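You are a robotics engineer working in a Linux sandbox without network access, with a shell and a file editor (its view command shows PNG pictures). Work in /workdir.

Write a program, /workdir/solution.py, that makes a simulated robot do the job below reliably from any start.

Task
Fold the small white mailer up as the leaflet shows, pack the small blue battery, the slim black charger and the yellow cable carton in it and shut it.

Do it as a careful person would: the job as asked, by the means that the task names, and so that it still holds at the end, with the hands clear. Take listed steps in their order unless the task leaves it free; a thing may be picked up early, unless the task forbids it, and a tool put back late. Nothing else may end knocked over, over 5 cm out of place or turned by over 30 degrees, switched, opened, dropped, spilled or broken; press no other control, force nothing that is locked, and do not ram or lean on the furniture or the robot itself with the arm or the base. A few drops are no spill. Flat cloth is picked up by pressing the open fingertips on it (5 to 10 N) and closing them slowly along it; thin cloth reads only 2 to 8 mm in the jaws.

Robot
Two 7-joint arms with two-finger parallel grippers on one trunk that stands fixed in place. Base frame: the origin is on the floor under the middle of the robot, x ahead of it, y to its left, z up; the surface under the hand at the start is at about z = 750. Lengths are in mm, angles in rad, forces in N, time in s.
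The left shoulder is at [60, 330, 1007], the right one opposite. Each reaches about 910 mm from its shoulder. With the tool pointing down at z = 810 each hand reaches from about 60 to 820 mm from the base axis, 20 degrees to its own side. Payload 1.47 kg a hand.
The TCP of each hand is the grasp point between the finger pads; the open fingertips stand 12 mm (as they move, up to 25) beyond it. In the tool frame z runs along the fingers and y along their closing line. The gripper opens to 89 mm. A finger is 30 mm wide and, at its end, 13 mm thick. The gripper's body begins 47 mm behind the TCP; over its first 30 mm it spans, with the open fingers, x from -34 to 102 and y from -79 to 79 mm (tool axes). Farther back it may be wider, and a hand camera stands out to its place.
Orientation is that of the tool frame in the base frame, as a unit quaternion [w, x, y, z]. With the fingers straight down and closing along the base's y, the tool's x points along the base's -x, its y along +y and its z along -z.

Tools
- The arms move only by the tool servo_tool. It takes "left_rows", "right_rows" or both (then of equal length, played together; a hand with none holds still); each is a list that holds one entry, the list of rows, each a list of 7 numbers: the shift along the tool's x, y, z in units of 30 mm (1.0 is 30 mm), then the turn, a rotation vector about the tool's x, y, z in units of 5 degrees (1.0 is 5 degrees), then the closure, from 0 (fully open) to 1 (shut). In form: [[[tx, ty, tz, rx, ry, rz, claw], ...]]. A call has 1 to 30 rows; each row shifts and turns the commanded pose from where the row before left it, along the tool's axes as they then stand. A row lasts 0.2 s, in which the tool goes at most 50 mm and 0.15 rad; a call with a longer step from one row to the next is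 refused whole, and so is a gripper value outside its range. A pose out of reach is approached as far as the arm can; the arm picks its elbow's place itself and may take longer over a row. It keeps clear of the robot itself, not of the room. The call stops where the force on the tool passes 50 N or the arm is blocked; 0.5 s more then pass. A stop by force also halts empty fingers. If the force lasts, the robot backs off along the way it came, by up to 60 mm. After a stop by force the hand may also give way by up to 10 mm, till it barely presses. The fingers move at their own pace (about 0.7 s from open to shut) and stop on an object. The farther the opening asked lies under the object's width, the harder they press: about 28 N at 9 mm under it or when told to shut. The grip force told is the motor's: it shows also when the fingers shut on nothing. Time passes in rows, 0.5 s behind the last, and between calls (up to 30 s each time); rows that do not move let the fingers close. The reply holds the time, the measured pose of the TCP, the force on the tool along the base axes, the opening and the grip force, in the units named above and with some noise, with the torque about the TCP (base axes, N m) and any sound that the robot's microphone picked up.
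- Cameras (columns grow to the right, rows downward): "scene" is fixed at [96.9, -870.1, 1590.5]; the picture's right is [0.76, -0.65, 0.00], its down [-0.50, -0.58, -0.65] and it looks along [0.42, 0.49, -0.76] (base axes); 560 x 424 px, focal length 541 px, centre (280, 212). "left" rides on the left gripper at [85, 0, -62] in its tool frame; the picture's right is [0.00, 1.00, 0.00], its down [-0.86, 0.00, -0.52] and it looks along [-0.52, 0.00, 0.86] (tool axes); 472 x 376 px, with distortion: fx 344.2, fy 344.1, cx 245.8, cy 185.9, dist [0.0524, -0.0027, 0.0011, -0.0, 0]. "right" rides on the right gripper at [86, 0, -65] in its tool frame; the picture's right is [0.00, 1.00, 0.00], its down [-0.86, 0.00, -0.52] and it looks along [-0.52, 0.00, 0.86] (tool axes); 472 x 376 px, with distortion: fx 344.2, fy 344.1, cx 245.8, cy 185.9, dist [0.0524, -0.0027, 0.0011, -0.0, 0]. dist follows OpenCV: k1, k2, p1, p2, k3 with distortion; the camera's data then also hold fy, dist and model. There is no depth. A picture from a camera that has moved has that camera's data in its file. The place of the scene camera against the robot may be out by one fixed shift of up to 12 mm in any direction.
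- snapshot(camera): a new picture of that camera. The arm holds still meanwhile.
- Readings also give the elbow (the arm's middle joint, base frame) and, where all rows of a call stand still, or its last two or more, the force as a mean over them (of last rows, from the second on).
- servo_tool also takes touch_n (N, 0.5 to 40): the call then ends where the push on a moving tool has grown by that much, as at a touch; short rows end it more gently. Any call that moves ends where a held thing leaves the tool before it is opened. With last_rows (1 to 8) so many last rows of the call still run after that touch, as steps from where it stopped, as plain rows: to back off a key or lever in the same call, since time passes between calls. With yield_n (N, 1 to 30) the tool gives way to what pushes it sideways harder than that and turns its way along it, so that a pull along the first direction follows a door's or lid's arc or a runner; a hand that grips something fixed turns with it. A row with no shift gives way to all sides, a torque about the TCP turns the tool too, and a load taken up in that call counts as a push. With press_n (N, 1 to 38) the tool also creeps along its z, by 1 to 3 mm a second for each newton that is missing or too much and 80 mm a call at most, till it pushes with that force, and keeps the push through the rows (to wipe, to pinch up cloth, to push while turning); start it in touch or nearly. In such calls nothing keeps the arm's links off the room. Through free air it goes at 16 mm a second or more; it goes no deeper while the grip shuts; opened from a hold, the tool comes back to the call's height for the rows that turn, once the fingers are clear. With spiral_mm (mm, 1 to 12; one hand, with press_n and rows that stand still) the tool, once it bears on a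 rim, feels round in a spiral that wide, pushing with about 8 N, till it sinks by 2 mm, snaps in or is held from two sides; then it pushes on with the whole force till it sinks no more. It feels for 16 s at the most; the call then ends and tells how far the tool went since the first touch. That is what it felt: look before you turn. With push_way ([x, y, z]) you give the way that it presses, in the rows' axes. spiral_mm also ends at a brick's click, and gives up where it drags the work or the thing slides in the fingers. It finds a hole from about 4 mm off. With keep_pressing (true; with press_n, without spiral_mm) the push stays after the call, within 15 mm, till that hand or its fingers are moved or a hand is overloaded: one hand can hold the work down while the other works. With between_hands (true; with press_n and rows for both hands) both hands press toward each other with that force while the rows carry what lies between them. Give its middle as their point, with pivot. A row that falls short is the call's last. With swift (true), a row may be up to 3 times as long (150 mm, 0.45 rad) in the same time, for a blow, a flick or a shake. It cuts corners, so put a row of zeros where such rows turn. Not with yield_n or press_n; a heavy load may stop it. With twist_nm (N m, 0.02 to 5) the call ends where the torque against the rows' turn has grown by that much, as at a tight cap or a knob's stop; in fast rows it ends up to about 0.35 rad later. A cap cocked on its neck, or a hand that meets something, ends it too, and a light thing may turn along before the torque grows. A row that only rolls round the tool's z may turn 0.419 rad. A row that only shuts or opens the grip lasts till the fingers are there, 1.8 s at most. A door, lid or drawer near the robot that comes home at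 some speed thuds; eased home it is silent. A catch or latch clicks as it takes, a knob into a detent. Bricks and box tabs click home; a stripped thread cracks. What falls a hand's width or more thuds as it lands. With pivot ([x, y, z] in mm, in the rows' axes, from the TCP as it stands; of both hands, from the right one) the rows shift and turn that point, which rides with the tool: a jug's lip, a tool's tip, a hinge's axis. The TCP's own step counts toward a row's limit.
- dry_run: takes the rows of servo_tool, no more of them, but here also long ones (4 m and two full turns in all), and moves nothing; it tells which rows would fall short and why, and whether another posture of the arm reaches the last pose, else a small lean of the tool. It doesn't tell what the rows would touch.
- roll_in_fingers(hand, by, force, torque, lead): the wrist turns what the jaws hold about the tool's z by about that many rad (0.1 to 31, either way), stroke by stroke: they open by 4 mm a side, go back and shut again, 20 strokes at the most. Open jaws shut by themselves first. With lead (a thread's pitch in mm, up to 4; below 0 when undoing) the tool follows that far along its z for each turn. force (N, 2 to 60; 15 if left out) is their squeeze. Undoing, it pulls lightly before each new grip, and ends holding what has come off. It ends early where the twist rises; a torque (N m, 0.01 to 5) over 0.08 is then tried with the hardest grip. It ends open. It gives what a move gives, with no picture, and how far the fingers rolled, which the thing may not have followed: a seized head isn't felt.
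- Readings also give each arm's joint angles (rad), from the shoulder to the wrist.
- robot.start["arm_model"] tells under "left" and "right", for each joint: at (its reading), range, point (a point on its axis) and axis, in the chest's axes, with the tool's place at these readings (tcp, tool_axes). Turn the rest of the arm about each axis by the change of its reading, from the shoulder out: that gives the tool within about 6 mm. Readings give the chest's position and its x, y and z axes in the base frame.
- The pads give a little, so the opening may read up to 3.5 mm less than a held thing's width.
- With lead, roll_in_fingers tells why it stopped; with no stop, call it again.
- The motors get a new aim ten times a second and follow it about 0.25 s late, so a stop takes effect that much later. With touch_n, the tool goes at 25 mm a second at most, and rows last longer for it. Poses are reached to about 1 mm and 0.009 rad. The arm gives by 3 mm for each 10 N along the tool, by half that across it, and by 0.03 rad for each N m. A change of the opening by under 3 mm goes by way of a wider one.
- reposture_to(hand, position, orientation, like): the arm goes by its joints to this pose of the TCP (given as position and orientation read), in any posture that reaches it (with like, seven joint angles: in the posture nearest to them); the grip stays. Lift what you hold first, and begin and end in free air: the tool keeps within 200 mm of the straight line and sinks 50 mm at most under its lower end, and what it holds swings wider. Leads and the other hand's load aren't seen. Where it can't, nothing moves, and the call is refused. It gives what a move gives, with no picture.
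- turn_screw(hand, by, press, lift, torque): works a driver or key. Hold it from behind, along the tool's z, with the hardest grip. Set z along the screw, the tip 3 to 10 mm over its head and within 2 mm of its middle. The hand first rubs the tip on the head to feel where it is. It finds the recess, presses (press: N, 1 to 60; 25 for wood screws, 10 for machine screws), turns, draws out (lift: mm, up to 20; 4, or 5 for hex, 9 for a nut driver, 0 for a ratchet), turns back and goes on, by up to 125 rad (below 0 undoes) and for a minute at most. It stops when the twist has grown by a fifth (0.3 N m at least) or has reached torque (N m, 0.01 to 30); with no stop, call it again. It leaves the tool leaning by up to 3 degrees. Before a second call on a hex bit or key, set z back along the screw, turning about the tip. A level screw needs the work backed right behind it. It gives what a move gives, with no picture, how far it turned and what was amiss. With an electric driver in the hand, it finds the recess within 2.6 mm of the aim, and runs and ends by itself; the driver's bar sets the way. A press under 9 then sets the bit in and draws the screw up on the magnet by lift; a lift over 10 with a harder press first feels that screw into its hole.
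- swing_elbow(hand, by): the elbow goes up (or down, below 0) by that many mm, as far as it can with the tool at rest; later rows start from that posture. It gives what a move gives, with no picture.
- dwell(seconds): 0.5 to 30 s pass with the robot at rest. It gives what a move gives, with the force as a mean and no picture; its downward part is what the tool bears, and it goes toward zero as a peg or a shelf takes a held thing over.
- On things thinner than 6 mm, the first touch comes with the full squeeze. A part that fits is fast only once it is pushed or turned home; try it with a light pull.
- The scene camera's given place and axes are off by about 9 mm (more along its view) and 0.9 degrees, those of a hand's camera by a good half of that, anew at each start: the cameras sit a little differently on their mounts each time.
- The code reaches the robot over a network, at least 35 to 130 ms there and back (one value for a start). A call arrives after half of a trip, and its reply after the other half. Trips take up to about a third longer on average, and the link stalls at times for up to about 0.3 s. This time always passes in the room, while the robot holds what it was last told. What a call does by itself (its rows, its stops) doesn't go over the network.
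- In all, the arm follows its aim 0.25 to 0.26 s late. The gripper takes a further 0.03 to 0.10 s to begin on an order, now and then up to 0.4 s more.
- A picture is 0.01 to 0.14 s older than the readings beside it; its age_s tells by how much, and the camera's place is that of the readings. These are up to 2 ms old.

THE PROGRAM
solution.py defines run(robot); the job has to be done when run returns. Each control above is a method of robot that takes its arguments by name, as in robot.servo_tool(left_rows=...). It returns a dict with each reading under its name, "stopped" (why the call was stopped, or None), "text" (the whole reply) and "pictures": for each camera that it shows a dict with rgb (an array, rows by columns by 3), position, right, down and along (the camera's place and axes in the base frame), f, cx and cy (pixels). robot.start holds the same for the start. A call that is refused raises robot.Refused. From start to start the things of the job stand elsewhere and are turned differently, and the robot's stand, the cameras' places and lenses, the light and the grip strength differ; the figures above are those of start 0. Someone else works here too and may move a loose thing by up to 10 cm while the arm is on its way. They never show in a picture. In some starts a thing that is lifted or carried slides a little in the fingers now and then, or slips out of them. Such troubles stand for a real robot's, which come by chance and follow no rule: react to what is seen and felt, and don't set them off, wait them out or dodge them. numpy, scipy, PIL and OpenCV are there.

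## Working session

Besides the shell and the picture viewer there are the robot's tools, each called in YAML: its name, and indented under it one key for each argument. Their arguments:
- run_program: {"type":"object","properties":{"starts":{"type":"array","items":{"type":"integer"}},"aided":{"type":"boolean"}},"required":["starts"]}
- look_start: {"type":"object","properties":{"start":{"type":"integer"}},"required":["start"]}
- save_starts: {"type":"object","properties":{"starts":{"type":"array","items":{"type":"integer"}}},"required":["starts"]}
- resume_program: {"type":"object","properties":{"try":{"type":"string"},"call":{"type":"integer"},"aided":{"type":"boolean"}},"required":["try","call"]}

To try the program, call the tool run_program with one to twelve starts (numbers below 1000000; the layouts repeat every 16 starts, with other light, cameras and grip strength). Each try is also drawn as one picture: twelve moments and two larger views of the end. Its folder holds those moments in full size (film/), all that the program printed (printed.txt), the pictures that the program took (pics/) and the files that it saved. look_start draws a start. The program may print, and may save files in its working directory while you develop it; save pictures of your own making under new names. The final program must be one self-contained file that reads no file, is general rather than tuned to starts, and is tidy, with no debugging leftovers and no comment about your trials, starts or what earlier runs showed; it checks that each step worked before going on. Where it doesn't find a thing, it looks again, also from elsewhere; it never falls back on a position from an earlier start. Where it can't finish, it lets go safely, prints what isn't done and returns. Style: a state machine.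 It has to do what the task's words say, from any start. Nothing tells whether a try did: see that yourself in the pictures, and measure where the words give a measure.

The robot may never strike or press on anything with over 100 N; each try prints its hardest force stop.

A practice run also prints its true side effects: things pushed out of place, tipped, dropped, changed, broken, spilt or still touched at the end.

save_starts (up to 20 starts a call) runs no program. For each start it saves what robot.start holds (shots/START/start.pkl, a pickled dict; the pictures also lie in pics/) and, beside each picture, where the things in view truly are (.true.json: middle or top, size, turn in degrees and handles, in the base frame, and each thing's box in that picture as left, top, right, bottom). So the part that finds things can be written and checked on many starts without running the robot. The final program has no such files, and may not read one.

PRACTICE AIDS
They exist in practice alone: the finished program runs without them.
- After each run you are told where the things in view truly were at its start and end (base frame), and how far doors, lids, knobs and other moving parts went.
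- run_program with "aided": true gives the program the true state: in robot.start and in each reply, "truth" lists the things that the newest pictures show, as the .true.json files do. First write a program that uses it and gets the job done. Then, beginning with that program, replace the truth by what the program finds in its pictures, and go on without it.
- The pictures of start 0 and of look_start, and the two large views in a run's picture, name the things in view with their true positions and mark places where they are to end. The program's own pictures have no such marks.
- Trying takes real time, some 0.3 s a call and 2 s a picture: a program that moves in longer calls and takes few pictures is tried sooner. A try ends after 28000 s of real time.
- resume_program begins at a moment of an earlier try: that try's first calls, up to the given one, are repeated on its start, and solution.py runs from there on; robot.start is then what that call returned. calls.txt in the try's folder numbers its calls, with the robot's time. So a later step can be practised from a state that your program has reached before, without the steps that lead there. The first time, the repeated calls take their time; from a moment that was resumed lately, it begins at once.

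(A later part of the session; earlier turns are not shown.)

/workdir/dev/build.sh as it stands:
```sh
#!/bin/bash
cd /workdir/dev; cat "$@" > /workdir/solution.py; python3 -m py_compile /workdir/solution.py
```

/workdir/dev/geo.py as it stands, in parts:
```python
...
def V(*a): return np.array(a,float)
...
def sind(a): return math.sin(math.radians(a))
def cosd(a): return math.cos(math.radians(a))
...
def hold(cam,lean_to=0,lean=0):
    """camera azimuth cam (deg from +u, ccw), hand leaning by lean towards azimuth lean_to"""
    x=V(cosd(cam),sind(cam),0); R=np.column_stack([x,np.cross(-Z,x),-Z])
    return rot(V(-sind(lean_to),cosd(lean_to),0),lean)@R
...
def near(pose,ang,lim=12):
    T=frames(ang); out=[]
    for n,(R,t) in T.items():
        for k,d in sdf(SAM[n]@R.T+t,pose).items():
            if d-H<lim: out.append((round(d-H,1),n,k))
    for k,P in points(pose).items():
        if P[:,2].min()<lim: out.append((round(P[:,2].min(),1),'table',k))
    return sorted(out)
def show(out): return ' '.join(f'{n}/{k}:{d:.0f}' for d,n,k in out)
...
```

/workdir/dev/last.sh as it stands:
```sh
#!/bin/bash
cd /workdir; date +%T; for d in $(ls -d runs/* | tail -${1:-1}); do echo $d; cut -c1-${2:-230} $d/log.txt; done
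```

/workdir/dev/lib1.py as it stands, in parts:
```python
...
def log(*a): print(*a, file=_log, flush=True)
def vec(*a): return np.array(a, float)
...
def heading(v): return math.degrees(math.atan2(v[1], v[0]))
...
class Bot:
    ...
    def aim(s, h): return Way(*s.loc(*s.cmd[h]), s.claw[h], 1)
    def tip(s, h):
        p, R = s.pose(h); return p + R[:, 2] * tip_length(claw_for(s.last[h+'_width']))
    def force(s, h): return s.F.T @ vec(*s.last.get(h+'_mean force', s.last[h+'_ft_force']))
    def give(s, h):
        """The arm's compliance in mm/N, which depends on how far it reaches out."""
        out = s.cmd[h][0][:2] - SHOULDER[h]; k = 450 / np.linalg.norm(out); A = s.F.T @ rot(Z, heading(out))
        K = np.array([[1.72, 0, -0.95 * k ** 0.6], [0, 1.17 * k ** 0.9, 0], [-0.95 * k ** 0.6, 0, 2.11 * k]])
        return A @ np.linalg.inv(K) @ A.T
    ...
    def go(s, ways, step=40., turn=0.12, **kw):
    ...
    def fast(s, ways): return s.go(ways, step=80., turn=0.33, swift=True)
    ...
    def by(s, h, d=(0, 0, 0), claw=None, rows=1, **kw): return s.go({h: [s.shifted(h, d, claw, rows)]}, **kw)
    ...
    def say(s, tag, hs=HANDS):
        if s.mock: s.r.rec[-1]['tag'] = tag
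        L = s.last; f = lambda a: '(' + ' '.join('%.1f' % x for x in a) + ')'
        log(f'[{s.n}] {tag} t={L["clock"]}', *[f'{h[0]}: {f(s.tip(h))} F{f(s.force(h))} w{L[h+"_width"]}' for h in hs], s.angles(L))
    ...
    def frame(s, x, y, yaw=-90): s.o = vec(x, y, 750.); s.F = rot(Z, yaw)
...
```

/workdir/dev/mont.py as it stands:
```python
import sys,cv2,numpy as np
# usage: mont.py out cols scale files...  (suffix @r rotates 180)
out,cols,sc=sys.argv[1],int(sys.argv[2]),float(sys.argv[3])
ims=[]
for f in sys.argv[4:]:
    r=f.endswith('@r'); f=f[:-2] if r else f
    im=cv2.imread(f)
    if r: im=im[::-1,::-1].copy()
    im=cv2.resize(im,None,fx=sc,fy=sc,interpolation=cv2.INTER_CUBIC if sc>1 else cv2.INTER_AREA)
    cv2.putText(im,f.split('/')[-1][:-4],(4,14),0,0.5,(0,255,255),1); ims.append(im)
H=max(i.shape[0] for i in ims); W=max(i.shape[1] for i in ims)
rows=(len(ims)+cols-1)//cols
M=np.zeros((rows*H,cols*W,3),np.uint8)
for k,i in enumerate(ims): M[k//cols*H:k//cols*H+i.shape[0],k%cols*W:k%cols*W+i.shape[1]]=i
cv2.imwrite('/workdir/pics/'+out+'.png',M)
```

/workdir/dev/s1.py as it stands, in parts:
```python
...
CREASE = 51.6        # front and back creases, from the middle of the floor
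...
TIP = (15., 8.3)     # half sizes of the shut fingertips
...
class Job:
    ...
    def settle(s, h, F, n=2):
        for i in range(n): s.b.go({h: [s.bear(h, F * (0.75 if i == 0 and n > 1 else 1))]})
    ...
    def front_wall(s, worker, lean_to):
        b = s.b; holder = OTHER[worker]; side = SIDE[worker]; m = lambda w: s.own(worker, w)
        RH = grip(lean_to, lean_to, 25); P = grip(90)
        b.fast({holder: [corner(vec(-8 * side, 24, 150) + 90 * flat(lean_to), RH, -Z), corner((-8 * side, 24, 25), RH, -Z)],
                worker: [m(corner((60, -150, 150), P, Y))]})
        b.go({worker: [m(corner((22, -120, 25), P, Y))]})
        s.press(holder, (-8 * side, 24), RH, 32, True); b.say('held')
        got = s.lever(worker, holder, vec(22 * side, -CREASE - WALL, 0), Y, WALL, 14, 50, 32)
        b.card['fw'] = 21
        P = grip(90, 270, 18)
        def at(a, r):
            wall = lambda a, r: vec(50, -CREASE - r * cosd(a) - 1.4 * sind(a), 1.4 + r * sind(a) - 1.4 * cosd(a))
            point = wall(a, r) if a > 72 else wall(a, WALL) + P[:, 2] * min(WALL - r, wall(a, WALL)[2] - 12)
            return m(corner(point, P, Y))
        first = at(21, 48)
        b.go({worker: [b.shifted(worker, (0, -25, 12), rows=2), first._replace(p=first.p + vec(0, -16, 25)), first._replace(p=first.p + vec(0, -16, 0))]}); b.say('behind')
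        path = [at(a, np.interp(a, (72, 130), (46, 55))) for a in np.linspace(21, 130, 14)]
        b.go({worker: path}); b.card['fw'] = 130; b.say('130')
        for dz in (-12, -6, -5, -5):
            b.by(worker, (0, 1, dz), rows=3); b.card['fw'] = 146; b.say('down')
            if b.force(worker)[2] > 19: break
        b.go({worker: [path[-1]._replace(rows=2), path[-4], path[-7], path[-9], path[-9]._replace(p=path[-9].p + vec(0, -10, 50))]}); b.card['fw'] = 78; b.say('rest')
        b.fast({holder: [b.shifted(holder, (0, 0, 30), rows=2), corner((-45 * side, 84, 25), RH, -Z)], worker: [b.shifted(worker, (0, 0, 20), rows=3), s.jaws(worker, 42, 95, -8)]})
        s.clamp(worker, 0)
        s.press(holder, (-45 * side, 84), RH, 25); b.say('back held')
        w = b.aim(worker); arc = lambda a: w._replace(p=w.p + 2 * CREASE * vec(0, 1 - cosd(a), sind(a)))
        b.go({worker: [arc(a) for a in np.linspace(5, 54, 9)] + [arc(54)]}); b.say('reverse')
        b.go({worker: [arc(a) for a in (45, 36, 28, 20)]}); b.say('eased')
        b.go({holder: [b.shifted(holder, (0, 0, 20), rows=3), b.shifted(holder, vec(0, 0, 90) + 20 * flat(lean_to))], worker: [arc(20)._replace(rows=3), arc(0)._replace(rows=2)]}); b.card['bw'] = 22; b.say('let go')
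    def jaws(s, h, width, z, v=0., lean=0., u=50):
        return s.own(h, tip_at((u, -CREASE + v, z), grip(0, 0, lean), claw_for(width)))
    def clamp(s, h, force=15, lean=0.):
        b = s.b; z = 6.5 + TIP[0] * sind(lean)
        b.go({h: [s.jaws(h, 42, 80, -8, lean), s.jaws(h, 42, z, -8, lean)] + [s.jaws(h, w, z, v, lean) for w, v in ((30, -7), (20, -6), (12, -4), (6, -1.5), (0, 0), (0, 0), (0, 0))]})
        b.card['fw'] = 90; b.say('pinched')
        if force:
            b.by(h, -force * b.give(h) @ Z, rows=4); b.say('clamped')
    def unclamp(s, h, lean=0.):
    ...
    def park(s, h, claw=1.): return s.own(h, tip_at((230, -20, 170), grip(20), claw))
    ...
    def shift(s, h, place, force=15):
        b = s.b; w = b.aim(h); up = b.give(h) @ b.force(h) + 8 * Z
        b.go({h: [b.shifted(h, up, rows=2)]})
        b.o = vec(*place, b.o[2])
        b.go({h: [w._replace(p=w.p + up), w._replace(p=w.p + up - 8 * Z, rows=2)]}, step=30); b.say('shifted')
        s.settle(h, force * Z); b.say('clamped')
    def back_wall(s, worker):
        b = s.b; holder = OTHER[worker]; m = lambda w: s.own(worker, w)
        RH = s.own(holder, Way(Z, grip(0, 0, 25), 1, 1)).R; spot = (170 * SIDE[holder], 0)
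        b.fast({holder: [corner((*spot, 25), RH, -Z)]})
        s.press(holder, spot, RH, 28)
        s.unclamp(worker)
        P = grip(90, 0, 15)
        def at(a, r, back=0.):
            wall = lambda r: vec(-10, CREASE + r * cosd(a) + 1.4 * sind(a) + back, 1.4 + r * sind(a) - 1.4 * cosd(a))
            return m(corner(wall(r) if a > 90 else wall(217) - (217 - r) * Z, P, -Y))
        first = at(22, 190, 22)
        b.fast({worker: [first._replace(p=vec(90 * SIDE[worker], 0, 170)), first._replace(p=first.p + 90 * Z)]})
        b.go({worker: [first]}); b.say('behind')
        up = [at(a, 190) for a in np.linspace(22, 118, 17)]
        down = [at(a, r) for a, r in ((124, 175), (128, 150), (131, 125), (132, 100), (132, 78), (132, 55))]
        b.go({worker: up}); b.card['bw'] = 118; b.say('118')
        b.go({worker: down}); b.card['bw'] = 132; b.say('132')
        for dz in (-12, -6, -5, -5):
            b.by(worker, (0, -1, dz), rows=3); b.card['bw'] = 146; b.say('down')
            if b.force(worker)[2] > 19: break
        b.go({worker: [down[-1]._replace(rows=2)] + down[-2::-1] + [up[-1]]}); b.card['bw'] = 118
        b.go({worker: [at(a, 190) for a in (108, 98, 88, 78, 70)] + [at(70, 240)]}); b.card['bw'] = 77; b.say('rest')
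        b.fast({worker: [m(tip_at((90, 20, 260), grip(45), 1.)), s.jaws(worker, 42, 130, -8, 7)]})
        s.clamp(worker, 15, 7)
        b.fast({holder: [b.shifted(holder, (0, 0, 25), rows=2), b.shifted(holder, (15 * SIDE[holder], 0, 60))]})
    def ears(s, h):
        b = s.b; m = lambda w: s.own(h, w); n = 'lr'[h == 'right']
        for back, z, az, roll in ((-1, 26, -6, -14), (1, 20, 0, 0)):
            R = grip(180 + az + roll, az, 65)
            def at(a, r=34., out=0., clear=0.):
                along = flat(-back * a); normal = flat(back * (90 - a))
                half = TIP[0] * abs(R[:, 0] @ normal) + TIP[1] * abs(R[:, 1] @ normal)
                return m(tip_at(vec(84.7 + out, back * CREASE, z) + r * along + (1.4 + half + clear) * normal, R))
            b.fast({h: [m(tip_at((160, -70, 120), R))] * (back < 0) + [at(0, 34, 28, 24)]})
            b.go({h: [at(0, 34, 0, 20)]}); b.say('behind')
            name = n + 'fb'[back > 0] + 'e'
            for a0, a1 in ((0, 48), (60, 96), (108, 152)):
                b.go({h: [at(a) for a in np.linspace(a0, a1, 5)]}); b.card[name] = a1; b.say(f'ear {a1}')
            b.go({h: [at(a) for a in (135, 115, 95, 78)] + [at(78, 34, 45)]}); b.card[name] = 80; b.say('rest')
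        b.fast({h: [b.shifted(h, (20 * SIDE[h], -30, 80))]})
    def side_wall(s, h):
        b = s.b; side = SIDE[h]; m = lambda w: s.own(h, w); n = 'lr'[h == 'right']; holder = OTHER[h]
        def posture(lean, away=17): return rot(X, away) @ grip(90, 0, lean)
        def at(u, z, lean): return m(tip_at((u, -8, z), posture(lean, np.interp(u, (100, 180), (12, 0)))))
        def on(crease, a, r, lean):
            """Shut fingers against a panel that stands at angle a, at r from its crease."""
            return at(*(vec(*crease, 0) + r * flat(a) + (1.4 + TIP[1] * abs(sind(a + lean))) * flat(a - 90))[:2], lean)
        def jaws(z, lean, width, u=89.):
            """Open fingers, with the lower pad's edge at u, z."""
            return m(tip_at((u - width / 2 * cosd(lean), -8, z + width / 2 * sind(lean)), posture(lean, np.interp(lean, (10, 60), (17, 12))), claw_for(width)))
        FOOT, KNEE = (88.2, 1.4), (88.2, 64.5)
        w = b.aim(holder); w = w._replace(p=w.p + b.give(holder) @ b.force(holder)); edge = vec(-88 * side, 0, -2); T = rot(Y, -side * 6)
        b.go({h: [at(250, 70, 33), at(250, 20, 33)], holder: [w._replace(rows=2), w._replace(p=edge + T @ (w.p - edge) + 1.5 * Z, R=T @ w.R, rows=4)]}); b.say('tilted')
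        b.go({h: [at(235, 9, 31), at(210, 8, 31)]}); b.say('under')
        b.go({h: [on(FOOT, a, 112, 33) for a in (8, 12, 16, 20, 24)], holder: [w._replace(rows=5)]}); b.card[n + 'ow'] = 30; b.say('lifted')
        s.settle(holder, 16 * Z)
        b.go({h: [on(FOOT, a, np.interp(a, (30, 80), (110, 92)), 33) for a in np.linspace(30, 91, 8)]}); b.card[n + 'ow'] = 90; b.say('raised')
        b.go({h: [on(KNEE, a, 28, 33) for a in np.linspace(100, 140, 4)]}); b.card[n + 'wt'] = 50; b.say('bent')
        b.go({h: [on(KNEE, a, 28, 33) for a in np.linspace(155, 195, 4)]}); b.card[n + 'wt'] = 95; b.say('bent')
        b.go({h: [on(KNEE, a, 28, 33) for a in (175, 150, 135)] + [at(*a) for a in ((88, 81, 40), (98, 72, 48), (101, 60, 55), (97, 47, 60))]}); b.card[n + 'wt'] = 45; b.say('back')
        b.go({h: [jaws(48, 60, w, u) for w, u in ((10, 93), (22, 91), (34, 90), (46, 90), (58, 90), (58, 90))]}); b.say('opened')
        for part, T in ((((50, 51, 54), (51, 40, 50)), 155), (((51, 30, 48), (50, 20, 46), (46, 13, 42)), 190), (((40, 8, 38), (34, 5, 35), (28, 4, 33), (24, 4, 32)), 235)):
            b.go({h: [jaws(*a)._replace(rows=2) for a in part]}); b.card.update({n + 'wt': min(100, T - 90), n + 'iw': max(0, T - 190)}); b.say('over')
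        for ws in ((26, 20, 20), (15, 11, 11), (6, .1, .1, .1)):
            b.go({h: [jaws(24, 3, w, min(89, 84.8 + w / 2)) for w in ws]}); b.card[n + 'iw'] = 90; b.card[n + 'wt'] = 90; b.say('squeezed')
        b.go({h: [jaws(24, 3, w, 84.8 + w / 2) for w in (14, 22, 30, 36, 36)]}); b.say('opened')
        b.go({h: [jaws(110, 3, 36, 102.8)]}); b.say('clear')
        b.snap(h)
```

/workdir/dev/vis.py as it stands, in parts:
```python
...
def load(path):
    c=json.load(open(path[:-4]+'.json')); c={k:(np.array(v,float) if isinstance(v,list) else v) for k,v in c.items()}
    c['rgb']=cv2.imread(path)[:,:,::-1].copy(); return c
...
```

```bash
cd /workdir/dev; python3 - <<'E'
s=open('s1.py').read()
old=s[s.index("        for dz in (-12, -6, -5, -5):\n            b.by(worker, (0, -1, dz)"):s.index("        b.go({worker: [down[-1]._replace(rows=2)]")]
s=s.replace(old,'''        for a in (143, 150, 156, 161, 165, 169, 173, 177):
            b.go({worker: [at(a, 56)._replace(rows=3)]}); b.card['bw'] = 150
            c = b.tip(worker); now = 180 - heading((CREASE - c[1] + TIP[0], c[2] - 5)); b.say(f'down {now:.0f}')
            if b.force(worker)[2] > 27 or now > 157: break
''')
s=s.replace("((-1, 26, -6, -14), (1, 20, 0, 0))","((-1, 26, -6, -14), (1, 27, 0, -18))")
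s=s.replace('''        b = s.b; w = b.aim(h); up = b.give(h) @ b.force(h) + 8 * Z''','''        b = s.b; s.follow(h); w = b.aim(h); up = b.give(h) @ b.force(h) + 8 * Z''')
s=s.replace('''s.settle(h, force * Z); b.say('clamped')
    def back_wall''','''s.settle(h, force * Z); s.follow(h); b.say('clamped')
    def follow(s, h):
        """Moves the box's frame along with the fingers that hold it."""
        b = s.b; d = b.tip(h) - s.anchor; b.o = b.o + b.F @ vec(d[0], d[1], 0)
    def back_wall''')
s=s.replace("b.card['fw'] = 90; b.say('pinched')","b.card['fw'] = 90; b.say('pinched'); s.anchor = vec(b.tip(h)[0], -CREASE, 0)")
s=s.replace("b.by(h, -force * b.give(h) @ Z, rows=4); b.say('clamped')","b.by(h, -force * b.give(h) @ Z, rows=4); s.follow(h); b.say('clamped')")
s=s.replace("s.settle(holder, 16 * Z)\n","s.settle(holder, 16 * Z); s.follow(holder)\n")
s=s.replace("np.linspace(155, 195, 4)","np.linspace(152, 180, 3)")
s=s.replace("for a in (175, 150, 135)] + [at(*a) for a in ((88, 81, 40), (98, 72, 48), (101, 60, 55), (97, 47, 60))]","for a in (165, 150, 135)] + [at(*a) for a in ((88, 84, 40), (100, 75, 48), (104, 60, 55), (98, 47, 60))]")
open('s1.py','w').write(s)
E
cat > r1.py <<'E'
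def run(robot):
    j = Job(robot); b = j.b; W, A = 'right', 'left'
    try:
        b.frame(395, 20); b.card.update(fw=90, bw=19)
        if b.mock: b.fast({W: [j.jaws(W, 0, 6, 0, 0)], A: [j.park(A)]})
        j.back_wall(W); j.shift(W, (395, -60)); j.ears(A)
        j.side_wall(A)
    except RuntimeError as e: log('ABORT', e)
E
./build.sh lib1.py s1.py r1.py; time python3 mock.py 5 | sed 's/r:fw[a-z/0-9-]*//g' | head -36
```

```text
5  t8      l:table/pad-7 l:liw/pad-5 l:lwt/pad-3 l:low/pad-0 l:liw/back0 l:table/back3
6  t9      l:table/pad-20 l:table/back-10 l:liw/back-7 l:lwt/pad-6 l:liw/pad-5 l:low/pad-5
7 released t12      l:table/pad-20 l:table/back-10 l:liw/back-7 l:liw/pad-5 l:lwt/pad-5 
8  t14     
9 behind t16     
10 118 t20      l:table/pad-20 l:table/back-10 l:liw/back-7 l:liw/pad-5 l:lwt/pad-5 l:low/pad-0
11 132 t21      l:table/pad-20 l:table/back-10 l:liw/back-7 r:tf/pad-5 l:liw/pad-5 r:l/pad-5
12 down 145 t23      l:table/pad-20 l:table/back-10 l:liw/back-7 l:liw/pad-5 l:lwt/pad-5 l:low/pad-0
13 down 152 t24      r:bw/pad-1
14 down 158 t25      r:bw/pad-5 r:bw/back2 r:l/pad2
15  t27      l:table/pad-20 l:table/back-10 l:liw/back-7 l:liw/pad-5 l:lwt/pad-5 r:tf/pad-4
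16 rest t29      l:table/pad-20 l:table/back-10 l:liw/back-7 l:liw/pad-5 l:lwt/pad-5 l:low/pad-0
17  t31  rj7=156 REACH51   
18 pinched t34  rj7=155     l:table/pad-20 l:table/back-10 l:liw/back-7 l:liw/pad-5 l:lwt/pad-5 
19 clamped t35  rj7=153       r:base/pad-5   r:table/pad-2
20  t36      l:table/pad-8 l:liw/pad-4 l:lwt/pad-1 l:liw/back-0 l:low/pad2 l:table/back2
21  t37  rj7=152       r:base/pad-1   r:table/pad2
22 shifted t39  rj7=146     r:base/pad-4    r:table/pad-2 
23  t40      r:table/pad-7 r:base/pad-4    
24 clamped t41      r:table/pad-14   r:base/back-7 r:rfe/body-7 
25  t44  lj7=-157     r:table/pad-14  r:rfe/body-7 r:base/back-6 r:base/pad-5 r:table/back-5
26 behind t45  lj7=-157    
27 ear 48 t46  lj7=-155     r:table/pad-14  r:rfe/body-7 r:base/back-6 r:base/pad-5 r:table/back-5
28 ear 96 t48  lj7=-151     r:table/pad-14  r:rfe/body-7 r:base/back-6 r:base/pad-5 r:table/back-5
29 ear 152 t50  lj7=-150     r:table/pad-14  r:rfe/body-7 r:base/back-6 r:base/pad-5 r:table/back-5
30 rest t51  lj7=-152     r:table/pad-14  r:rfe/body-7 r:base/back-6 r:base/pad-5 r:table/back-5
31  t52  lj7=-144    
32 behind t53     
33 ear 48 t55  lj7=-141     r:table/pad-14  r:rfe/body-7 r:base/back-6 r:base/pad-5 r:table/back-5
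34 ear 96 t56  lj7=-142     r:table/pad-14  r:rfe/body-7 r:base/back-6 r:base/pad-5 r:table/back-5
35 ear 152 t58  lj7=-141     r:table/pad-14  r:rfe/body-7 r:base/back-6 r:base/pad-5 r:table/back-5
36 rest t60  lj7=-143     r:table/pad-14  r:rfe/body-7 r:base/back-6 r:base/pad-5 r:table/back-5
37  t61     
38 tilted t64      r:table/pad-14  r:rfe/body-7 r:base/back-6 r:base/pad-5 r:table/back-5
39 under t65      l:liw/pad1 l:table/pad4
40 lifted t67      r:table/pad-14  l:liw/back-8 r:rfe/body-7 r:base/back-6 l:liw/pad-5
real	0m25.585s
user	0m25.277s
sys	0m0.195s
```

resume_program:
  try: "028_start8"
  call: 39
  aided: true

```text
start 8: the program ran to its end; ended at 161 s after 62 calls; force stops 0; side effects: spares mailer front is still touched; picture: runs/045_start8/film.png
truly, at the start (base frame, mm): small white mailer middle [484.0, 35.0, 751.0], turned -89.0 degrees; small blue battery middle [651.0, 280.0, 759.0], turned -34.0 degrees; small white mailer inside top [488.0, 35.0, 753.0], turned -89.0 degrees; slim black charger middle [575.0, -246.0, 758.0], turned 107.0 degrees; yellow cable carton middle [587.0, -321.0, 758.0], turned -111.0 degrees; small white mailer left front ear middle [401.0, 141.0, 751.0], turned to -0.0 degrees (shut 90.0, open 0.0); small white mailer left outer wall middle [482.0, 155.0, 751.0], turned to -0.0 degrees (shut 90.0, open 0.0); small white mailer left wall top middle [482.0, 190.0, 751.0], turned to -0.0 degrees (shut 90.0, open 0.0); small white mailer left inner wall middle [481.0, 224.0, 751.0], turned to 0.0 degrees (shut 90.0, open 0.0); small white mailer front wall middle [401.0, 34.0, 751.0], turned to 0.0 degrees (shut 90.0, open 0.0); small white mailer left back ear middle [564.0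, 143.0, 751.0], turned to 0.0 degrees (shut 90.0, open 0.0); small white mailer right inner wall middle [486.0, -154.0, 751.0], turned to 0.0 degrees (shut 90.0, open 0.0); small white mailer right wall top middle [485.0, -120.0, 751.0], turned to -0.0 degrees (shut 90.0, open 0.0); small white mailer back wall middle [567.0, 36.0, 751.0], turned to -0.0 degrees (shut 90.0, open 0.0); small white mailer right front ear middle [403.0, -74.0, 751.0], turned to -0.0 degrees (shut 90.0, open 0.0); small white mailer right outer wall middle [485.0, -85.0, 751.0], turned to -0.0 degrees (shut 90.0, open 0.0)
truly, at the end (base frame, mm): small white mailer middle [392.0, -63.0, 751.0], turned -90.0 degrees; small white mailer inside top [396.0, -63.0, 753.0], turned -90.0 degrees; slim black charger middle [575.0, -246.0, 758.0], turned 107.0 degrees; yellow cable carton middle [587.0, -321.0, 758.0], turned -111.0 degrees; small white mailer front wall middle [340.0, -63.0, 783.0], turned to 89.4 degrees (shut 90.0, open 0.0); small white mailer right front ear middle [336.0, -170.0, 781.0], turned to -10.9 degrees (shut 90.0, open 0.0); small white mailer left inner wall middle [392.0, 36.0, 817.0], turned to 50.2 degrees (shut 90.0, open 0.0); small white mailer right outer wall middle [392.0, -183.0, 752.0], turned to 0.7 degrees (shut 90.0, open 0.0); small white mailer left lid wing middle [467.0, 37.0, 862.0], turned to 1.2 degrees (shut 90.0, open 0.0); small white mailer left wall top middle [392.0, 65.0, 803.0], turned to 59.8 degrees (shut 90.0, open 0.0); small white mailer left back ear middle [429.0, 28.0, 786.0], turned to 75.7 degrees (shut 90.0, open 0.0); small white mailer left outer wall middle [392.0, 46.0, 776.0], turned to 49.2 degrees (shut 90.0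, open 0.0); small white mailer right wall top middle [392.0, -218.0, 752.0], turned to 0.4 degrees (shut 90.0, open 0.0); small white mailer back wall middle [451.0, -63.0, 782.0], turned to 77.5 degrees (shut 90.0, open 0.0); small white mailer lid middle [468.0, -63.0, 862.0], turned to 0.8 degrees (shut 90.0, open 0.0); small white mailer right back ear middle [456.0, -170.0, 780.0], turned to -15.9 degrees (shut 90.0, open 0.0)
truly, parts that move: small white mailer left front ear turns from 90 (shut) to 0 (open) degrees: -0 at the start, -11 to 151 on the way, 85.6 at the end; small white mailer left outer wall turns from 90 (shut) to 0 (open) degrees: -0 at the start, -1.2 to 90.5 on the way, 49.2 at the end; small white mailer left wall top turns from 90 (shut) to 0 (open) degrees: -0 at the start, -1.1 to 135.1 on the way, 59.8 at the end; small white mailer left inner wall turns from 90 (shut) to 0 (open) degrees: 0 at the start, -39.3 to 96.6 on the way, 50.2 at the end; small white mailer front wall turns from 90 (shut) to 0 (open) degrees: 0 at the start, 0 to 90.3 on the way, 89.4 at the end; small white mailer left back ear turns from 90 (shut) to 0 (open) degrees: 0 at the start, -38.6 to 140.6 on the way, 75.7 at the end; small white mailer right inner wall turns from 90 (shut) to 0 (open) degrees: 0 at the start, 0 to 0.2 on the way, 0.2 at the end; small white mailer right wall top turns from 90 (shut) to 0 (open) degrees: -0 at the start, -0 to 0.4 on the way, 0.4 at the end
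```

```bash
/workdir/dev/last.sh 1 260 | sed 's/ w0.0//g; s/ rwt=1//; s/ riw=1//; s/ row=1//'
```

```text
11:20:21
runs/045_start8
[3] touch t=60.8 l: (-157.0 -0.9 9.2) F(-0.4 -0.5 1.7) fw=90 low=-1 rfe=-11 lfe=-11 bw=18 M=[1. 1. 3.] y-90 t0
[6] released t=65.8 l: (-157.2 -0.9 8.4) F(-3.1 -2.1 29.5) r: (52.8 -59.9 91.2) F(-0.1 -0.2 0.0) w41.6 lwt=-1 liw=1 lfe=-11 fw=80 rfe=-11 bw=18 M=[1. 1. 2.] y-90 t0
[8] behind t=70.6 l: (-157.1 -0.8 8.4) F(-2.8 -1.6 28.5) r: (-10.2 288.3 55.4) F(-0.3 0.5 0.0) w0.1 lwt=-1 liw=1 lfe=-11 fw=80 bw=18 M=[1. 1. 2.] y-90 t0
[9] 118 t=75.4 l: (-156.9 -1.3 8.3) F(-2.7 -3.2 29.2) r: (-8.9 -20.6 168.5) F(0.3 0.5 0.5) w0.1 tf=3 lwt=-1 liw=1 lfe=-11 l=9 fw=80 bw=111 M=[ 1. -4.  2.] y-92 t0
[10] 132 t=77.2 l: (-156.9 -1.3 8.3) F(-1.7 -2.7 30.0) r: (-9.4 30.2 40.0) F(-0.3 1.5 2.3) w0.1 lwt=-1 liw=1 bw=132 l=1 lfe=-11 fw=80 M=[ 1. -4.  1.] y-92 t0
[11] down 141 t=78.4 l: (-156.9 -1.3 8.3) F(-1.5 -2.5 29.6) r: (-9.1 26.7 37.0) F(0.6 6.1 3.6) w0.1 lwt=-1 liw=1 bw=137 l=1 lbe=-2 lfe=-11 fw=80 rbe=-2 M=[ 1. -4.  2.] y-92 t0
[12] down 144 t=79.6 l: (-156.8 -1.3 8.3) F(-2.5 -2.4 28.8) r: (-9.4 24.2 35.3) F(0.5 4.5 7.5) w0.1 lwt=-1 liw=1 bw=140 l=1 lbe=-6 lfe=-11 fw=80 rbe=-6 M=[ 1. -5.  1.] y-92 t0
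[13] down 148 t=80.8 l: (-156.8 -1.3 8.3) F(-1.8 -2.4 29.1) r: (-9.5 22.4 33.1) F(2.7 4.7 13.3) w0.1 lwt=-1 liw=1 bw=143 l=1 lbe=-12 lfe=-11 fw=80 rbe=-12 M=[ 1. -5.  1.] y-92 t0
[14] down 150 t=82.0 l: (-156.8 -1.3 8.3) F(-2.2 -2.2 28.8) r: (-9.8 21.3 31.2) F(2.7 2.9 15.8) w0.1 lwt=-1 bw=145 liw=1 l=1 lbe=-18 lfe=-11 fw=80 rbe=-18 M=[ 1. -5.  1.] y-92 t0
[15] down 152 t=83.2 l: (-156.8 -1.3 8.3) F(-2.1 -2.2 28.9) r: (-9.6 20.2 29.4) F(3.2 3.0 18.8) w0.1 lwt=-1 bw=148 liw=1 l=1 lbe=-24 fw=80 lfe=-11 rbe=-24 M=[ 1. -5.  1.] y-92 t0
[16] down 155 t=84.4 l: (-156.8 -1.3 8.3) F(-3.2 -1.7 29.2) r: (-9.9 19.7 27.3) F(5.9 2.0 23.8) w0.1 lwt=-1 bw=150 liw=1 l=1 lbe=-30 fw=80 lfe=-11 rbe=-30 M=[ 1. -5.  1.] y-92 t0
[17] down 157 t=85.6 l: (-156.8 -1.3 8.3) F(-2.4 -2.3 28.5) r: (-10.6 19.5 25.2) F(7.1 1.7 28.6) w0.1 lwt=-1 bw=152 liw=1 lbe=-39 fw=75 lfe=-11 rbe=-39 M=[ 1. -5.  1.] y-92 t0
[19] rest t=89.9 l: (-156.7 -1.4 8.3) F(-2.2 -3.1 29.1) r: (-11.0 142.4 227.4) F(1.0 -0.0 -1.2) w0.1 lwt=-1 liw=1 lfe=-11 lbe=-16 tf=1 l=2 bw=87 fw=74 M=[ 1. -5.  2.] y-92 t0
[21] pinched t=94.6 l: (-156.7 -0.8 8.3) F(-1.7 -1.7 29.1) r: (51.1 -52.8 8.9) F(2.6 -3.7 3.8) w3.5 lwt=-1 liw=1 fw=90 rfe=-11 lfe=-11 lbe=-16 bw=87 rbe=-16 M=[ 1. -1.  1.] y-91 t0
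[22] clamped t=96.0 l: (-156.7 0.4 8.3) F(-1.7 -1.9 28.0) r: (51.1 -51.6 8.8) F(0.3 -2.8 18.1) w3.5 lwt=-1 liw=1 fw=90 rfe=-11 lfe=-11 lbe=-16 bw=87 rbe=-16 M=[1. 0. 1.] y-91 t0
[25] shifted t=100.7 l: (-251.7 -6.2 59.4) F(0.3 -1.2 0.5) r: (50.0 -52.0 9.9) F(0.1 0.9 -0.3) w2.7 fw=90 rfe=-11 liw=1 bw=83 rbe=-16 lwt=-1 l=1 lfe=-11 M=[-1. -1.  2.] y-90 t0
[27] clamped t=102.7 l: (-251.3 -5.1 59.5) F(-0.4 0.0 1.1) r: (51.1 -51.6 8.6) F(-0.7 -0.6 13.0) w2.7 fw=90 rfe=-11 liw=1 bw=83 rbe=-16 lwt=-1 l=1 lfe=-11 M=[ 0. -1.  1.] y-90 t0
   swing left [  70.  394. 1297.]
   ELBOW [59.2, 448.8, 1278.9]
   swing left [  46.  337. 1305.]
[32] behind t=109.9 l: (-118.2 -84.6 25.3) F(0.2 0.7 -0.5) r: (51.3 -51.7 8.3) F(0.6 1.7 13.1) w2.7 lfe=-11 fw=89 rfe=-11 lwt=-1 liw=1 bw=83 rbe=-16 M=[ 0. -1.  2.] y-90 t0
[33] ear 48 t=111.5 l: (-119.7 -34.5 25.4) F(-1.3 -1.3 -0.5) r: (51.2 -51.5 8.2) F(0.4 0.7 14.4) w2.7 lfe=45 lwt=-1 fw=89 rfe=-11 liw=1 lbe=-16 bw=83 rbe=-16 M=[0. 0. 2.] y-90 t0
[34] ear 96 t=113.1 l: (-92.4 -16.1 27.6) F(-0.9 -0.1 0.3) r: (51.2 -51.5 8.2) F(0.8 1.3 13.3) w2.7 lfe=90 fw=89 rfe=-11 lwt=-1 lbe=-16 liw=1 bw=83 rbe=-16 M=[0. 0. 1.] y-90 t0
[35] ear 152 t=114.7 l: (-61.8 -26.4 27.2) F(-2.2 1.5 -0.6) r: (51.3 -51.7 8.1) F(-0.2 0.8 12.5) w2.7 lfe=151 fw=89 rfe=-11 lwt=-1 lbe=-16 liw=1 bw=83 rbe=-16 M=[ 0. -1.  2.] y-90 t0
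[36] rest t=116.5 l: (-144.4 -20.6 25.6) F(-0.5 0.6 0.6) r: (51.3 -51.7 8.1) F(0.8 1.1 14.2) w2.7 lwt=-1 liw=1 fw=89 rfe=-11 lfe=76 lbe=-16 bw=83 rbe=-16 M=[ 0. -1.  2.] y-90 t0
[38] behind t=118.5 l: (-118.4 84.6 26.8) F(0.3 -0.2 -0.5) r: (50.8 -51.9 8.1) F(1.4 0.2 14.1) w2.7 lbe=-16 fw=89 rfe=-11 lwt=-1 liw=1 bw=83 rbe=-16 lfe=76 M=[ 0. -1.  2.] y-90 t0
[39] ear 48 t=120.1 l: (-114.6 33.8 29.4) F(-1.8 -0.2 -0.5) r: (50.8 -52.0 8.1) F(0.2 0.1 12.5) w3.2 lbe=42 fw=90 rfe=-11 lwt=-1 liw=1 lfe=76 bw=91 rbe=-16 M=[ 0. -1.  2.] y-90 t1
[40] ear 96 t=121.7 l: (-88.2 17.8 27.7) F(-1.4 0.8 -0.4) r: (50.9 -52.1 8.0) F(0.1 0.1 13.5) w3.2 lbe=99 lfe=76 fw=89 rfe=-11 liw=1 bw=93 rbe=-16 M=[ 0. -1.  2.] y-90 t0
[41] ear 152 t=123.3 l: (-64.4 25.6 30.2) F(-7.6 0.0 3.3) r: (51.8 -51.3 8.0) F(1.0 1.7 13.9) w3.2 lbe=141 lfe=76 fw=89 rfe=-11 llw=2 bw=88 liw=1 l=1 M=[3. 2. 1.] y-92 t0
[42] rest t=125.2 l: (-144.8 19.4 28.9) F(-0.2 0.4 -0.8) r: (51.7 -51.9 7.9) F(2.5 1.5 13.9) w3.2 liw=1 fw=89 rfe=-11 lbe=71 lfe=76 llw=1 bw=83 rbe=-16 M=[1. 0. 2.] y-90 t0
[44] tilted t=129.6 l: (-248.0 -6.5 17.8) F(-0.9 0.6 0.2) r: (53.9 -51.6 13.8) F(0.4 0.4 0.2) w2.8 fw=89 rfe=-11 liw=1 row=5 bw=82 rbe=-16 lfe=76 M=[ 2. -1. 11.] y-90 t6
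[45] under t=130.7 l: (-213.3 -7.5 8.2) F(-9.5 1.3 0.8) r: (58.3 -52.9 11.1) F(8.7 -1.2 0.1) w2.8 liw=1 fw=90 rfe=-11 row=5 low=2 bw=82 rbe=-16 lfe=76 M=[ 7. -2.  9.] y-90 t5
[46] lifted t=132.4 l: (-194.9 -9.4 38.3) F(-1.1 -0.6 -0.7) r: (53.6 -49.9 10.0) F(0.4 0.1 2.4) w2.8 liw=10 fw=89 rfe=-11 lwt=11 low=20 bw=82 lfe=77 rbe=-16 lbe=71 llw=1 M=[3. 1. 3.] y-90 t1
[49] raised t=136.6 l: (-95.5 -9.8 93.4) F(-0.8 -0.9 0.4) r: (51.1 -51.7 7.6) F(-1.3 1.4 13.3) w2.8 liw=5 lwt=13 fw=89 rfe=-11 low=85 lfe=89 llw=1 lbe=88 bw=75 rbe=-16 M=[0. 0. 2.] y-90 t0
[50] bent t=138.0 l: (-68.8 -8.0 85.5) F(-2.7 -0.5 1.8) r: (51.2 -51.8 7.6) F(-1.6 2.1 12.6) w2.8 liw=14 lwt=38 fw=89 rfe=-11 low=90 lfe=90 lbe=91 llw=1 bw=75 l=1 M=[0. 0. 2.] y-90 t0
[51] bent t=139.2 l: (-61.1 -7.5 73.8) F(-3.9 -0.2 8.5) r: (51.3 -51.8 7.6) F(-0.6 2.7 13.4) w2.8 lwt=65 liw=31 fw=89 rfe=-11 low=90 lfe=90 lbe=95 llw=1 l=1 bw=76 M=[0. 0. 1.] y-90 t0
[52] back t=141.9 l: (-104.6 -4.7 63.0) F(-17.5 -10.8 40.5) r: (51.6 -52.2 7.6) F(1.7 2.1 13.0) w3.2 lwt=135 liw=-39 low=56 fw=89 rfe=-11 lfe=86 lbe=78 llw=1 bw=76 rbe=-16 M=[2. 0. 1.] y-91 t0
[53] opened t=143.7 l: (-76.1 -7.0 74.2) F(-1.5 -0.3 2.7) w59.3 r: (51.7 -52.5 7.4) F(1.5 1.1 11.3) w2.8 lwt=97 liw=-12 fw=89 rfe=-11 low=71 lfe=88 lbe=83 llw=1 bw=75 rbe=-16 M=[ 2. -1.  1.] y-90 t0
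[54] over t=145.1 l: (-69.3 -6.1 70.5) F(-1.8 0.6 3.5) w52.1 r: (51.7 -52.5 7.3) F(0.8 1.6 14.4) w2.8 liw=-12 lwt=96 fw=89 rfe=-11 low=78 lfe=88 lbe=88 llw=1 bw=75 l=1 M=[ 2. -1.  1.] y-90 t0
[55] over t=147.0 l: (-63.3 -6.1 60.3) F(2.3 -1.1 11.1) w45.6 r: (51.8 -52.5 7.1) F(0.8 0.6 11.4) w2.8 lwt=66 liw=39 fw=89 rfe=-11 low=86 lfe=89 lbe=106 llw=1 bw=76 l=1 M=[ 1. -1.  1.] y-90 t0
[56] over t=149.2 l: (-65.8 -4.3 35.4) F(6.6 1.6 11.1) w35.2 r: (51.6 -52.6 6.9) F(0.2 1.3 13.0) w2.8 liw=79 lwt=67 low=88 lfe=89 fw=89 rfe=-11 lbe=89 bw=76 llw=1 l=1 M=[ 1. -1.  1.] y-90 t0
[57] squeezed t=150.4 l: (-69.1 -4.9 34.4) F(11.1 0.9 11.0) w34.3 r: (50.3 -52.8 6.8) F(-3.8 0.9 10.6) w2.8 liw=84 lwt=67 low=88 lfe=89 fw=89 rfe=-11 lbe=89 bw=76 llw=1 l=1 M=[-1. -2.  1.] y-90 t0
[58] squeezed t=151.7 l: (-72.0 -5.5 34.8) F(13.0 -0.2 10.2) w34.3 r: (49.3 -53.2 6.7) F(-4.9 1.3 8.1) w3.0 lwt=66 liw=87 low=88 lfe=89 fw=89 rfe=-11 lbe=89 bw=77 llw=1 l=1 M=[-1. -2.  1.] y-90 t0
[59] squeezed t=153.1 l: (-72.5 -5.4 34.6) F(12.4 -1.3 11.7) w34.3 r: (49.0 -53.3 6.7) F(-6.0 1.3 7.5) w2.7 lwt=66 liw=88 low=88 lfe=89 lbe=89 fw=89 rfe=-11 bw=77 llw=1 l=1 M=[-2. -2.  1.] y-90 t0
[60] opened t=159.5 l: (-80.3 -5.8 30.0) F(3.0 1.7 7.8) w41.2 r: (49.1 -53.6 5.9) F(-5.9 1.9 7.9) w3.3 lwt=65 liw=97 low=89 lfe=89 lbe=89 fw=89 rfe=-11 llw=1 bw=78 rbe=-16 M=[-2. -3.  1.] y-90 t0
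[61] clear t=160.7 l: (-85.6 -7.8 111.0) F(-0.5 -0.9 -0.5) w36.7 r: (50.6 -53.9 5.9) F(-2.4 0.4 8.7) w2.7 fw=89 rfe=-11 liw=50 llw=1 lwt=60 lfe=86 lbe=76 low=49 bw=78 l=1 M=[ 0. -3.  2.] y-90 t0
```

```bash
cd /workdir; python3 - <<'E'
import json,glob
seen={}
for f in glob.glob('shots/*/pics/*.true.json'):
    d=json.load(open(f))
    for t in (d if isinstance(d,list) else d.get('things',d.get('truth',[]))):
        seen.setdefault(t['name'],t)
for k,t in seen.items():
    if 'mailer' in k or 'goal' in k: print({a:b for a,b in t.items() if a not in('box',)})
E
python3 dev/mont.py a 2 1.6 runs/042*/pics/130_left.png runs/042*/pics/134_left.png
```

```text
{'name': 'small white mailer', 'centre': [473.0, -58.0, 751.0], 'size': [176.0, 103.0, 3.0], 'yaw': -69.0, 'tilt': 0, 'foot_top_z': [750.0, 753.0]}
{'name': 'small white mailer inside', 'top': [477.0, -56.0, 753.0], 'size': [132.0, 76.0], 'yaw': -69.0}
{'name': 'small white mailer left wall top', 'centre': [417.0, 86.0, 751.0], 'moves': 'turns', 'axis': [0.93, 0.36, 0.0], 'pivot': [418.0, 83.0, 751.0], 'now': -0.0, 'shut_open': [90.0, 0.0]}
{'name': 'small white mailer left outer wall', 'centre': [429.0, 54.0, 751.0], 'moves': 'turns', 'axis': [0.93, 0.36, 0.0], 'pivot': [441.0, 24.0, 751.0], 'now': -0.0, 'shut_open': [90.0, 0.0]}
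{'name': 'small white mailer left inner wall', 'centre': [404.0, 118.0, 751.0], 'handles': [[396.0, 140.0, 751.0]], 'moves': 'turns', 'axis': [0.93, 0.36, 0.0], 'pivot': [416.0, 89.0, 751.0], 'now': -0.0, 'shut_open': [90.0, 0.0]}
{'name': 'small white mailer left front ear', 'centre': [358.0, 13.0, 751.0], 'handles': [[355.0, 30.0, 751.0]], 'moves': 'turns', 'axis': [0.93, 0.36, 0.0], 'pivot': [364.0, -9.0, 751.0], 'now': -0.0, 'shut_open': [90.0, 0.0]}
{'name': 'small white mailer right front ear', 'centre': [436.0, -188.0, 751.0], 'handles': [[446.0, -202.0, 751.0]], 'moves': 'turns', 'axis': [-0.93, -0.36, 0.0], 'pivot': [426.0, -167.0, 751.0], 'now': -0.0, 'shut_open': [90.0, 0.0]}
{'name': 'small white mailer left back ear', 'centre': [510.0, 72.0, 751.0], 'handles': [[500.0, 86.0, 751.0]], 'moves': 'turns', 'axis': [0.93, 0.36, 0.0], 'pivot': [520.0, 52.0, 751.0], 'now': 0.0, 'shut_open': [90.0, 0.0]}
{'name': 'small white mailer right outer wall', 'centre': [517.0, -170.0, 751.0], 'moves': 'turns', 'axis': [-0.93, -0.36, 0.0], 'pivot': [505.0, -140.0, 751.0], 'now': -0.0, 'shut_open': [90.0, 0.0]}
{'name': 'small white mailer right wall top', 'centre': [530.0, -202.0, 751.0], 'moves': 'turns', 'axis': [-0.93, -0.36, 0.0], 'pivot': [528.0, -199.0, 751.0], 'now': -0.0, 'shut_open': [90.0, 0.0]}
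{'name': 'small white mailer front wall', 'centre': [396.0, -88.0, 751.0], 'moves': 'turns', 'axis': [-0.36, 0.93, 0.0], 'pivot': [425.0, -77.0, 751.0], 'now': 0.0, 'shut_open': [90.0, 0.0]}
{'name': 'small white mailer right inner wall', 'centre': [542.0, -234.0, 751.0], 'handles': [[550.0, -255.0, 751.0]], 'moves': 'turns', 'axis': [-0.93, -0.36, 0.0], 'pivot': [531.0, -205.0, 751.0], 'now': -0.0, 'shut_open': [90.0, 0.0]}
{'name': 'small white mailer back wall', 'centre': [551.0, -27.0, 751.0], 'moves': 'turns', 'axis': [0.36, -0.93, 0.0], 'pivot': [521.0, -39.0, 751.0], 'now': -0.0, 'shut_open': [90.0, 0.0]}
{'name': 'small white mailer left lid wing', 'centre': [589.0, 150.0, 751.0], 'handles': [[597.0, 174.0, 751.0]], 'moves': 'turns', 'axis': [0.99, 0.11, 0.0], 'pivot': [590.0, 127.0, 751.0], 'now': 0.0, 'shut_open': [90.0, 0.0]}
{'name': 'small white mailer lid', 'centre': [600.0, 51.0, 751.0], 'moves': 'turns', 'axis': [0.11, -0.99, 0.0], 'pivot': [550.0, 46.0, 751.0], 'now': -0.0, 'shut_open': [90.0, 0.0]}
{'name': 'mailer leaflet', 'centre': [689.0, -444.0, 883.0], 'size': [420.0, 193.0, 265.0], 'yaw': -88.0, 'tilt': 0, 'foot_top_z': [750.0, 1015.0]}
{'name': 'small white mailer tuck flap', 'centre': [599.0, 357.0, 751.0], 'handles': [[598.0, 377.0, 751.0]], 'moves': 'turns', 'axis': [1.0, 0.06, 0.0], 'pivot': [601.0, 329.0, 751.0], 'now': -0.0, 'shut_open': [90.0, 0.0]}
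{'name': 'small white mailer right back ear', 'centre': [437.0, -82.0, 751.0], 'handles': [[429.0, -97.0, 751.0]], 'moves': 'turns', 'axis': [-0.97, 0.25, 0.0], 'pivot': [445.0, -61.0, 751.0], 'now': 0.0, 'shut_open': [90.0, 0.0]}
{'name': 'small white mailer right lid wing', 'centre': [519.0, -96.0, 751.0], 'handles': [[522.0, -120.0, 751.0]], 'moves': 'turns', 'axis': [-0.97, 0.25, 0.0], 'pivot': [523.0, -73.0, 751.0], 'now': 0.0, 'shut_open': [90.0, 0.0]}
```

View /workdir/pics/a.png

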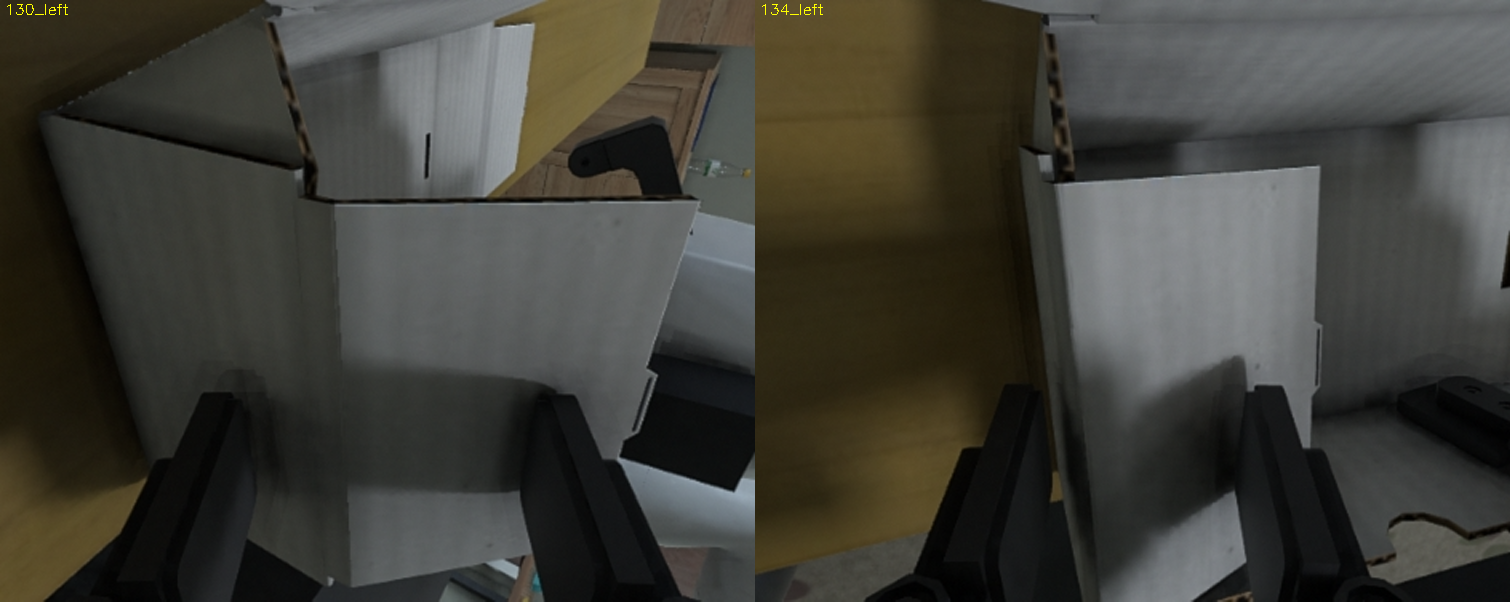

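```bash
cd /workdir
cd dev; cat > /tmp/scan.py <<'E'
import sys; sys.path.insert(0,'/workdir/dev')
from geo import *
res=[]
for az in (0,-8,-15,-22,-30):
  for lean in (35,45,55,65):
    for roll in (-20,0,20):
      for z in (22,30):
        a=170; R=hold(180+az+roll,az,lean)
        al=V(cosd(a),-sind(a),0); n=V(cosd(90-a),sind(90-a),0)
        half=15*abs(R[:,0]@n)+8.3*abs(R[:,1]@n)
        pose=at(V(84.7,51.6,z)+38*al+(1.4+half)*n,R)
        o=[x for x in near(pose,dict(fw=90,bw=88,rfe=78,rbe=a),25) if not(x[1]=='rbe' and x[2].startswith('pad'))]
        res.append((o[0][0],az,lean,roll,z,show(o[:5])))
for r in sorted(res,reverse=True)[:14]: print(r)
E
python3 /tmp/scan.py
```

```text
(np.float64(-4.5), -30, 45, 0, 30, 'rlw/body:-4 rfe/body:-2 rlw/knuckle:-1 fw/body:0 l/cam:4')
(np.float64(-4.8), -30, 55, 0, 30, 'rfe/body:-5 rlw/body:-2 fw/knuckle:-2 fw/body:1 rbe/back+1:5')
(np.float64(-5.0), -22, 65, 0, 30, 'fw/knuckle:-5 rlw/body:-4 rfe/heel:-4 rfe/knuckle:-4 rfe/link:-0')
(np.float64(-5.2), -8, 65, 0, 22, 'rlw/body:-5 rfe/heel:0 rbe/back+1:0 bw/link:4 rbe/link:4')
(np.float64(-5.2), -22, 65, -20, 22, 'rlw/cam:-5 rfe/link:-3 rfe/heel:-2 rfe/body:-1 fw/knuckle:-0')
(np.float64(-5.4), -22, 65, -20, 30, 'rlw/cam:-5 rfe/body:1 rfe/link:3 rfe/heel:4 rbe/back+1:5')
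(np.float64(-6.2), -30, 45, 0, 22, 'rfe/body:-6 rlw/body:-5 fw/knuckle:0 fw/body:0 l/cam:4')
(np.float64(-6.4), -30, 65, -20, 30, 'rfe/body:-6 fw/body:-5 rlw/cam:-0 rfe/link:1 rfe/heel:3')
(np.float64(-6.6), -30, 55, -20, 30, 'rlw/cam:-7 fw/body:-6 rfe/body:-4 l/cam:-0 rlw/body:4')
(np.float64(-6.8), -15, 65, 0, 22, 'rfe/heel:-7 rlw/body:-3 rbe/back+1:1 fw/knuckle:2 rfe/knuckle:2')
(np.float64(-7.3), 0, 65, 0, 22, 'rlw/body:-7 rbe/heel:-2 bw/heel:-2 bw/link:-2 rbe/link:-2')
(np.float64(-7.3), -15, 65, 0, 30, 'rlw/body:-7 rfe/heel:-2 rbe/back+1:2 fw/knuckle:3 rfe/knuckle:4')
(np.float64(-7.3), -22, 65, 0, 22, 'rfe/heel:-7 fw/knuckle:-5 rfe/knuckle:-5 rfe/body:-2 rfe/link:-2')
(np.float64(-7.4), -30, 65, 0, 30, 'fw/knuckle:-7 rfe/body:-6 rfe/knuckle:-5 rfe/heel:-4 rfe/link:-2')
```

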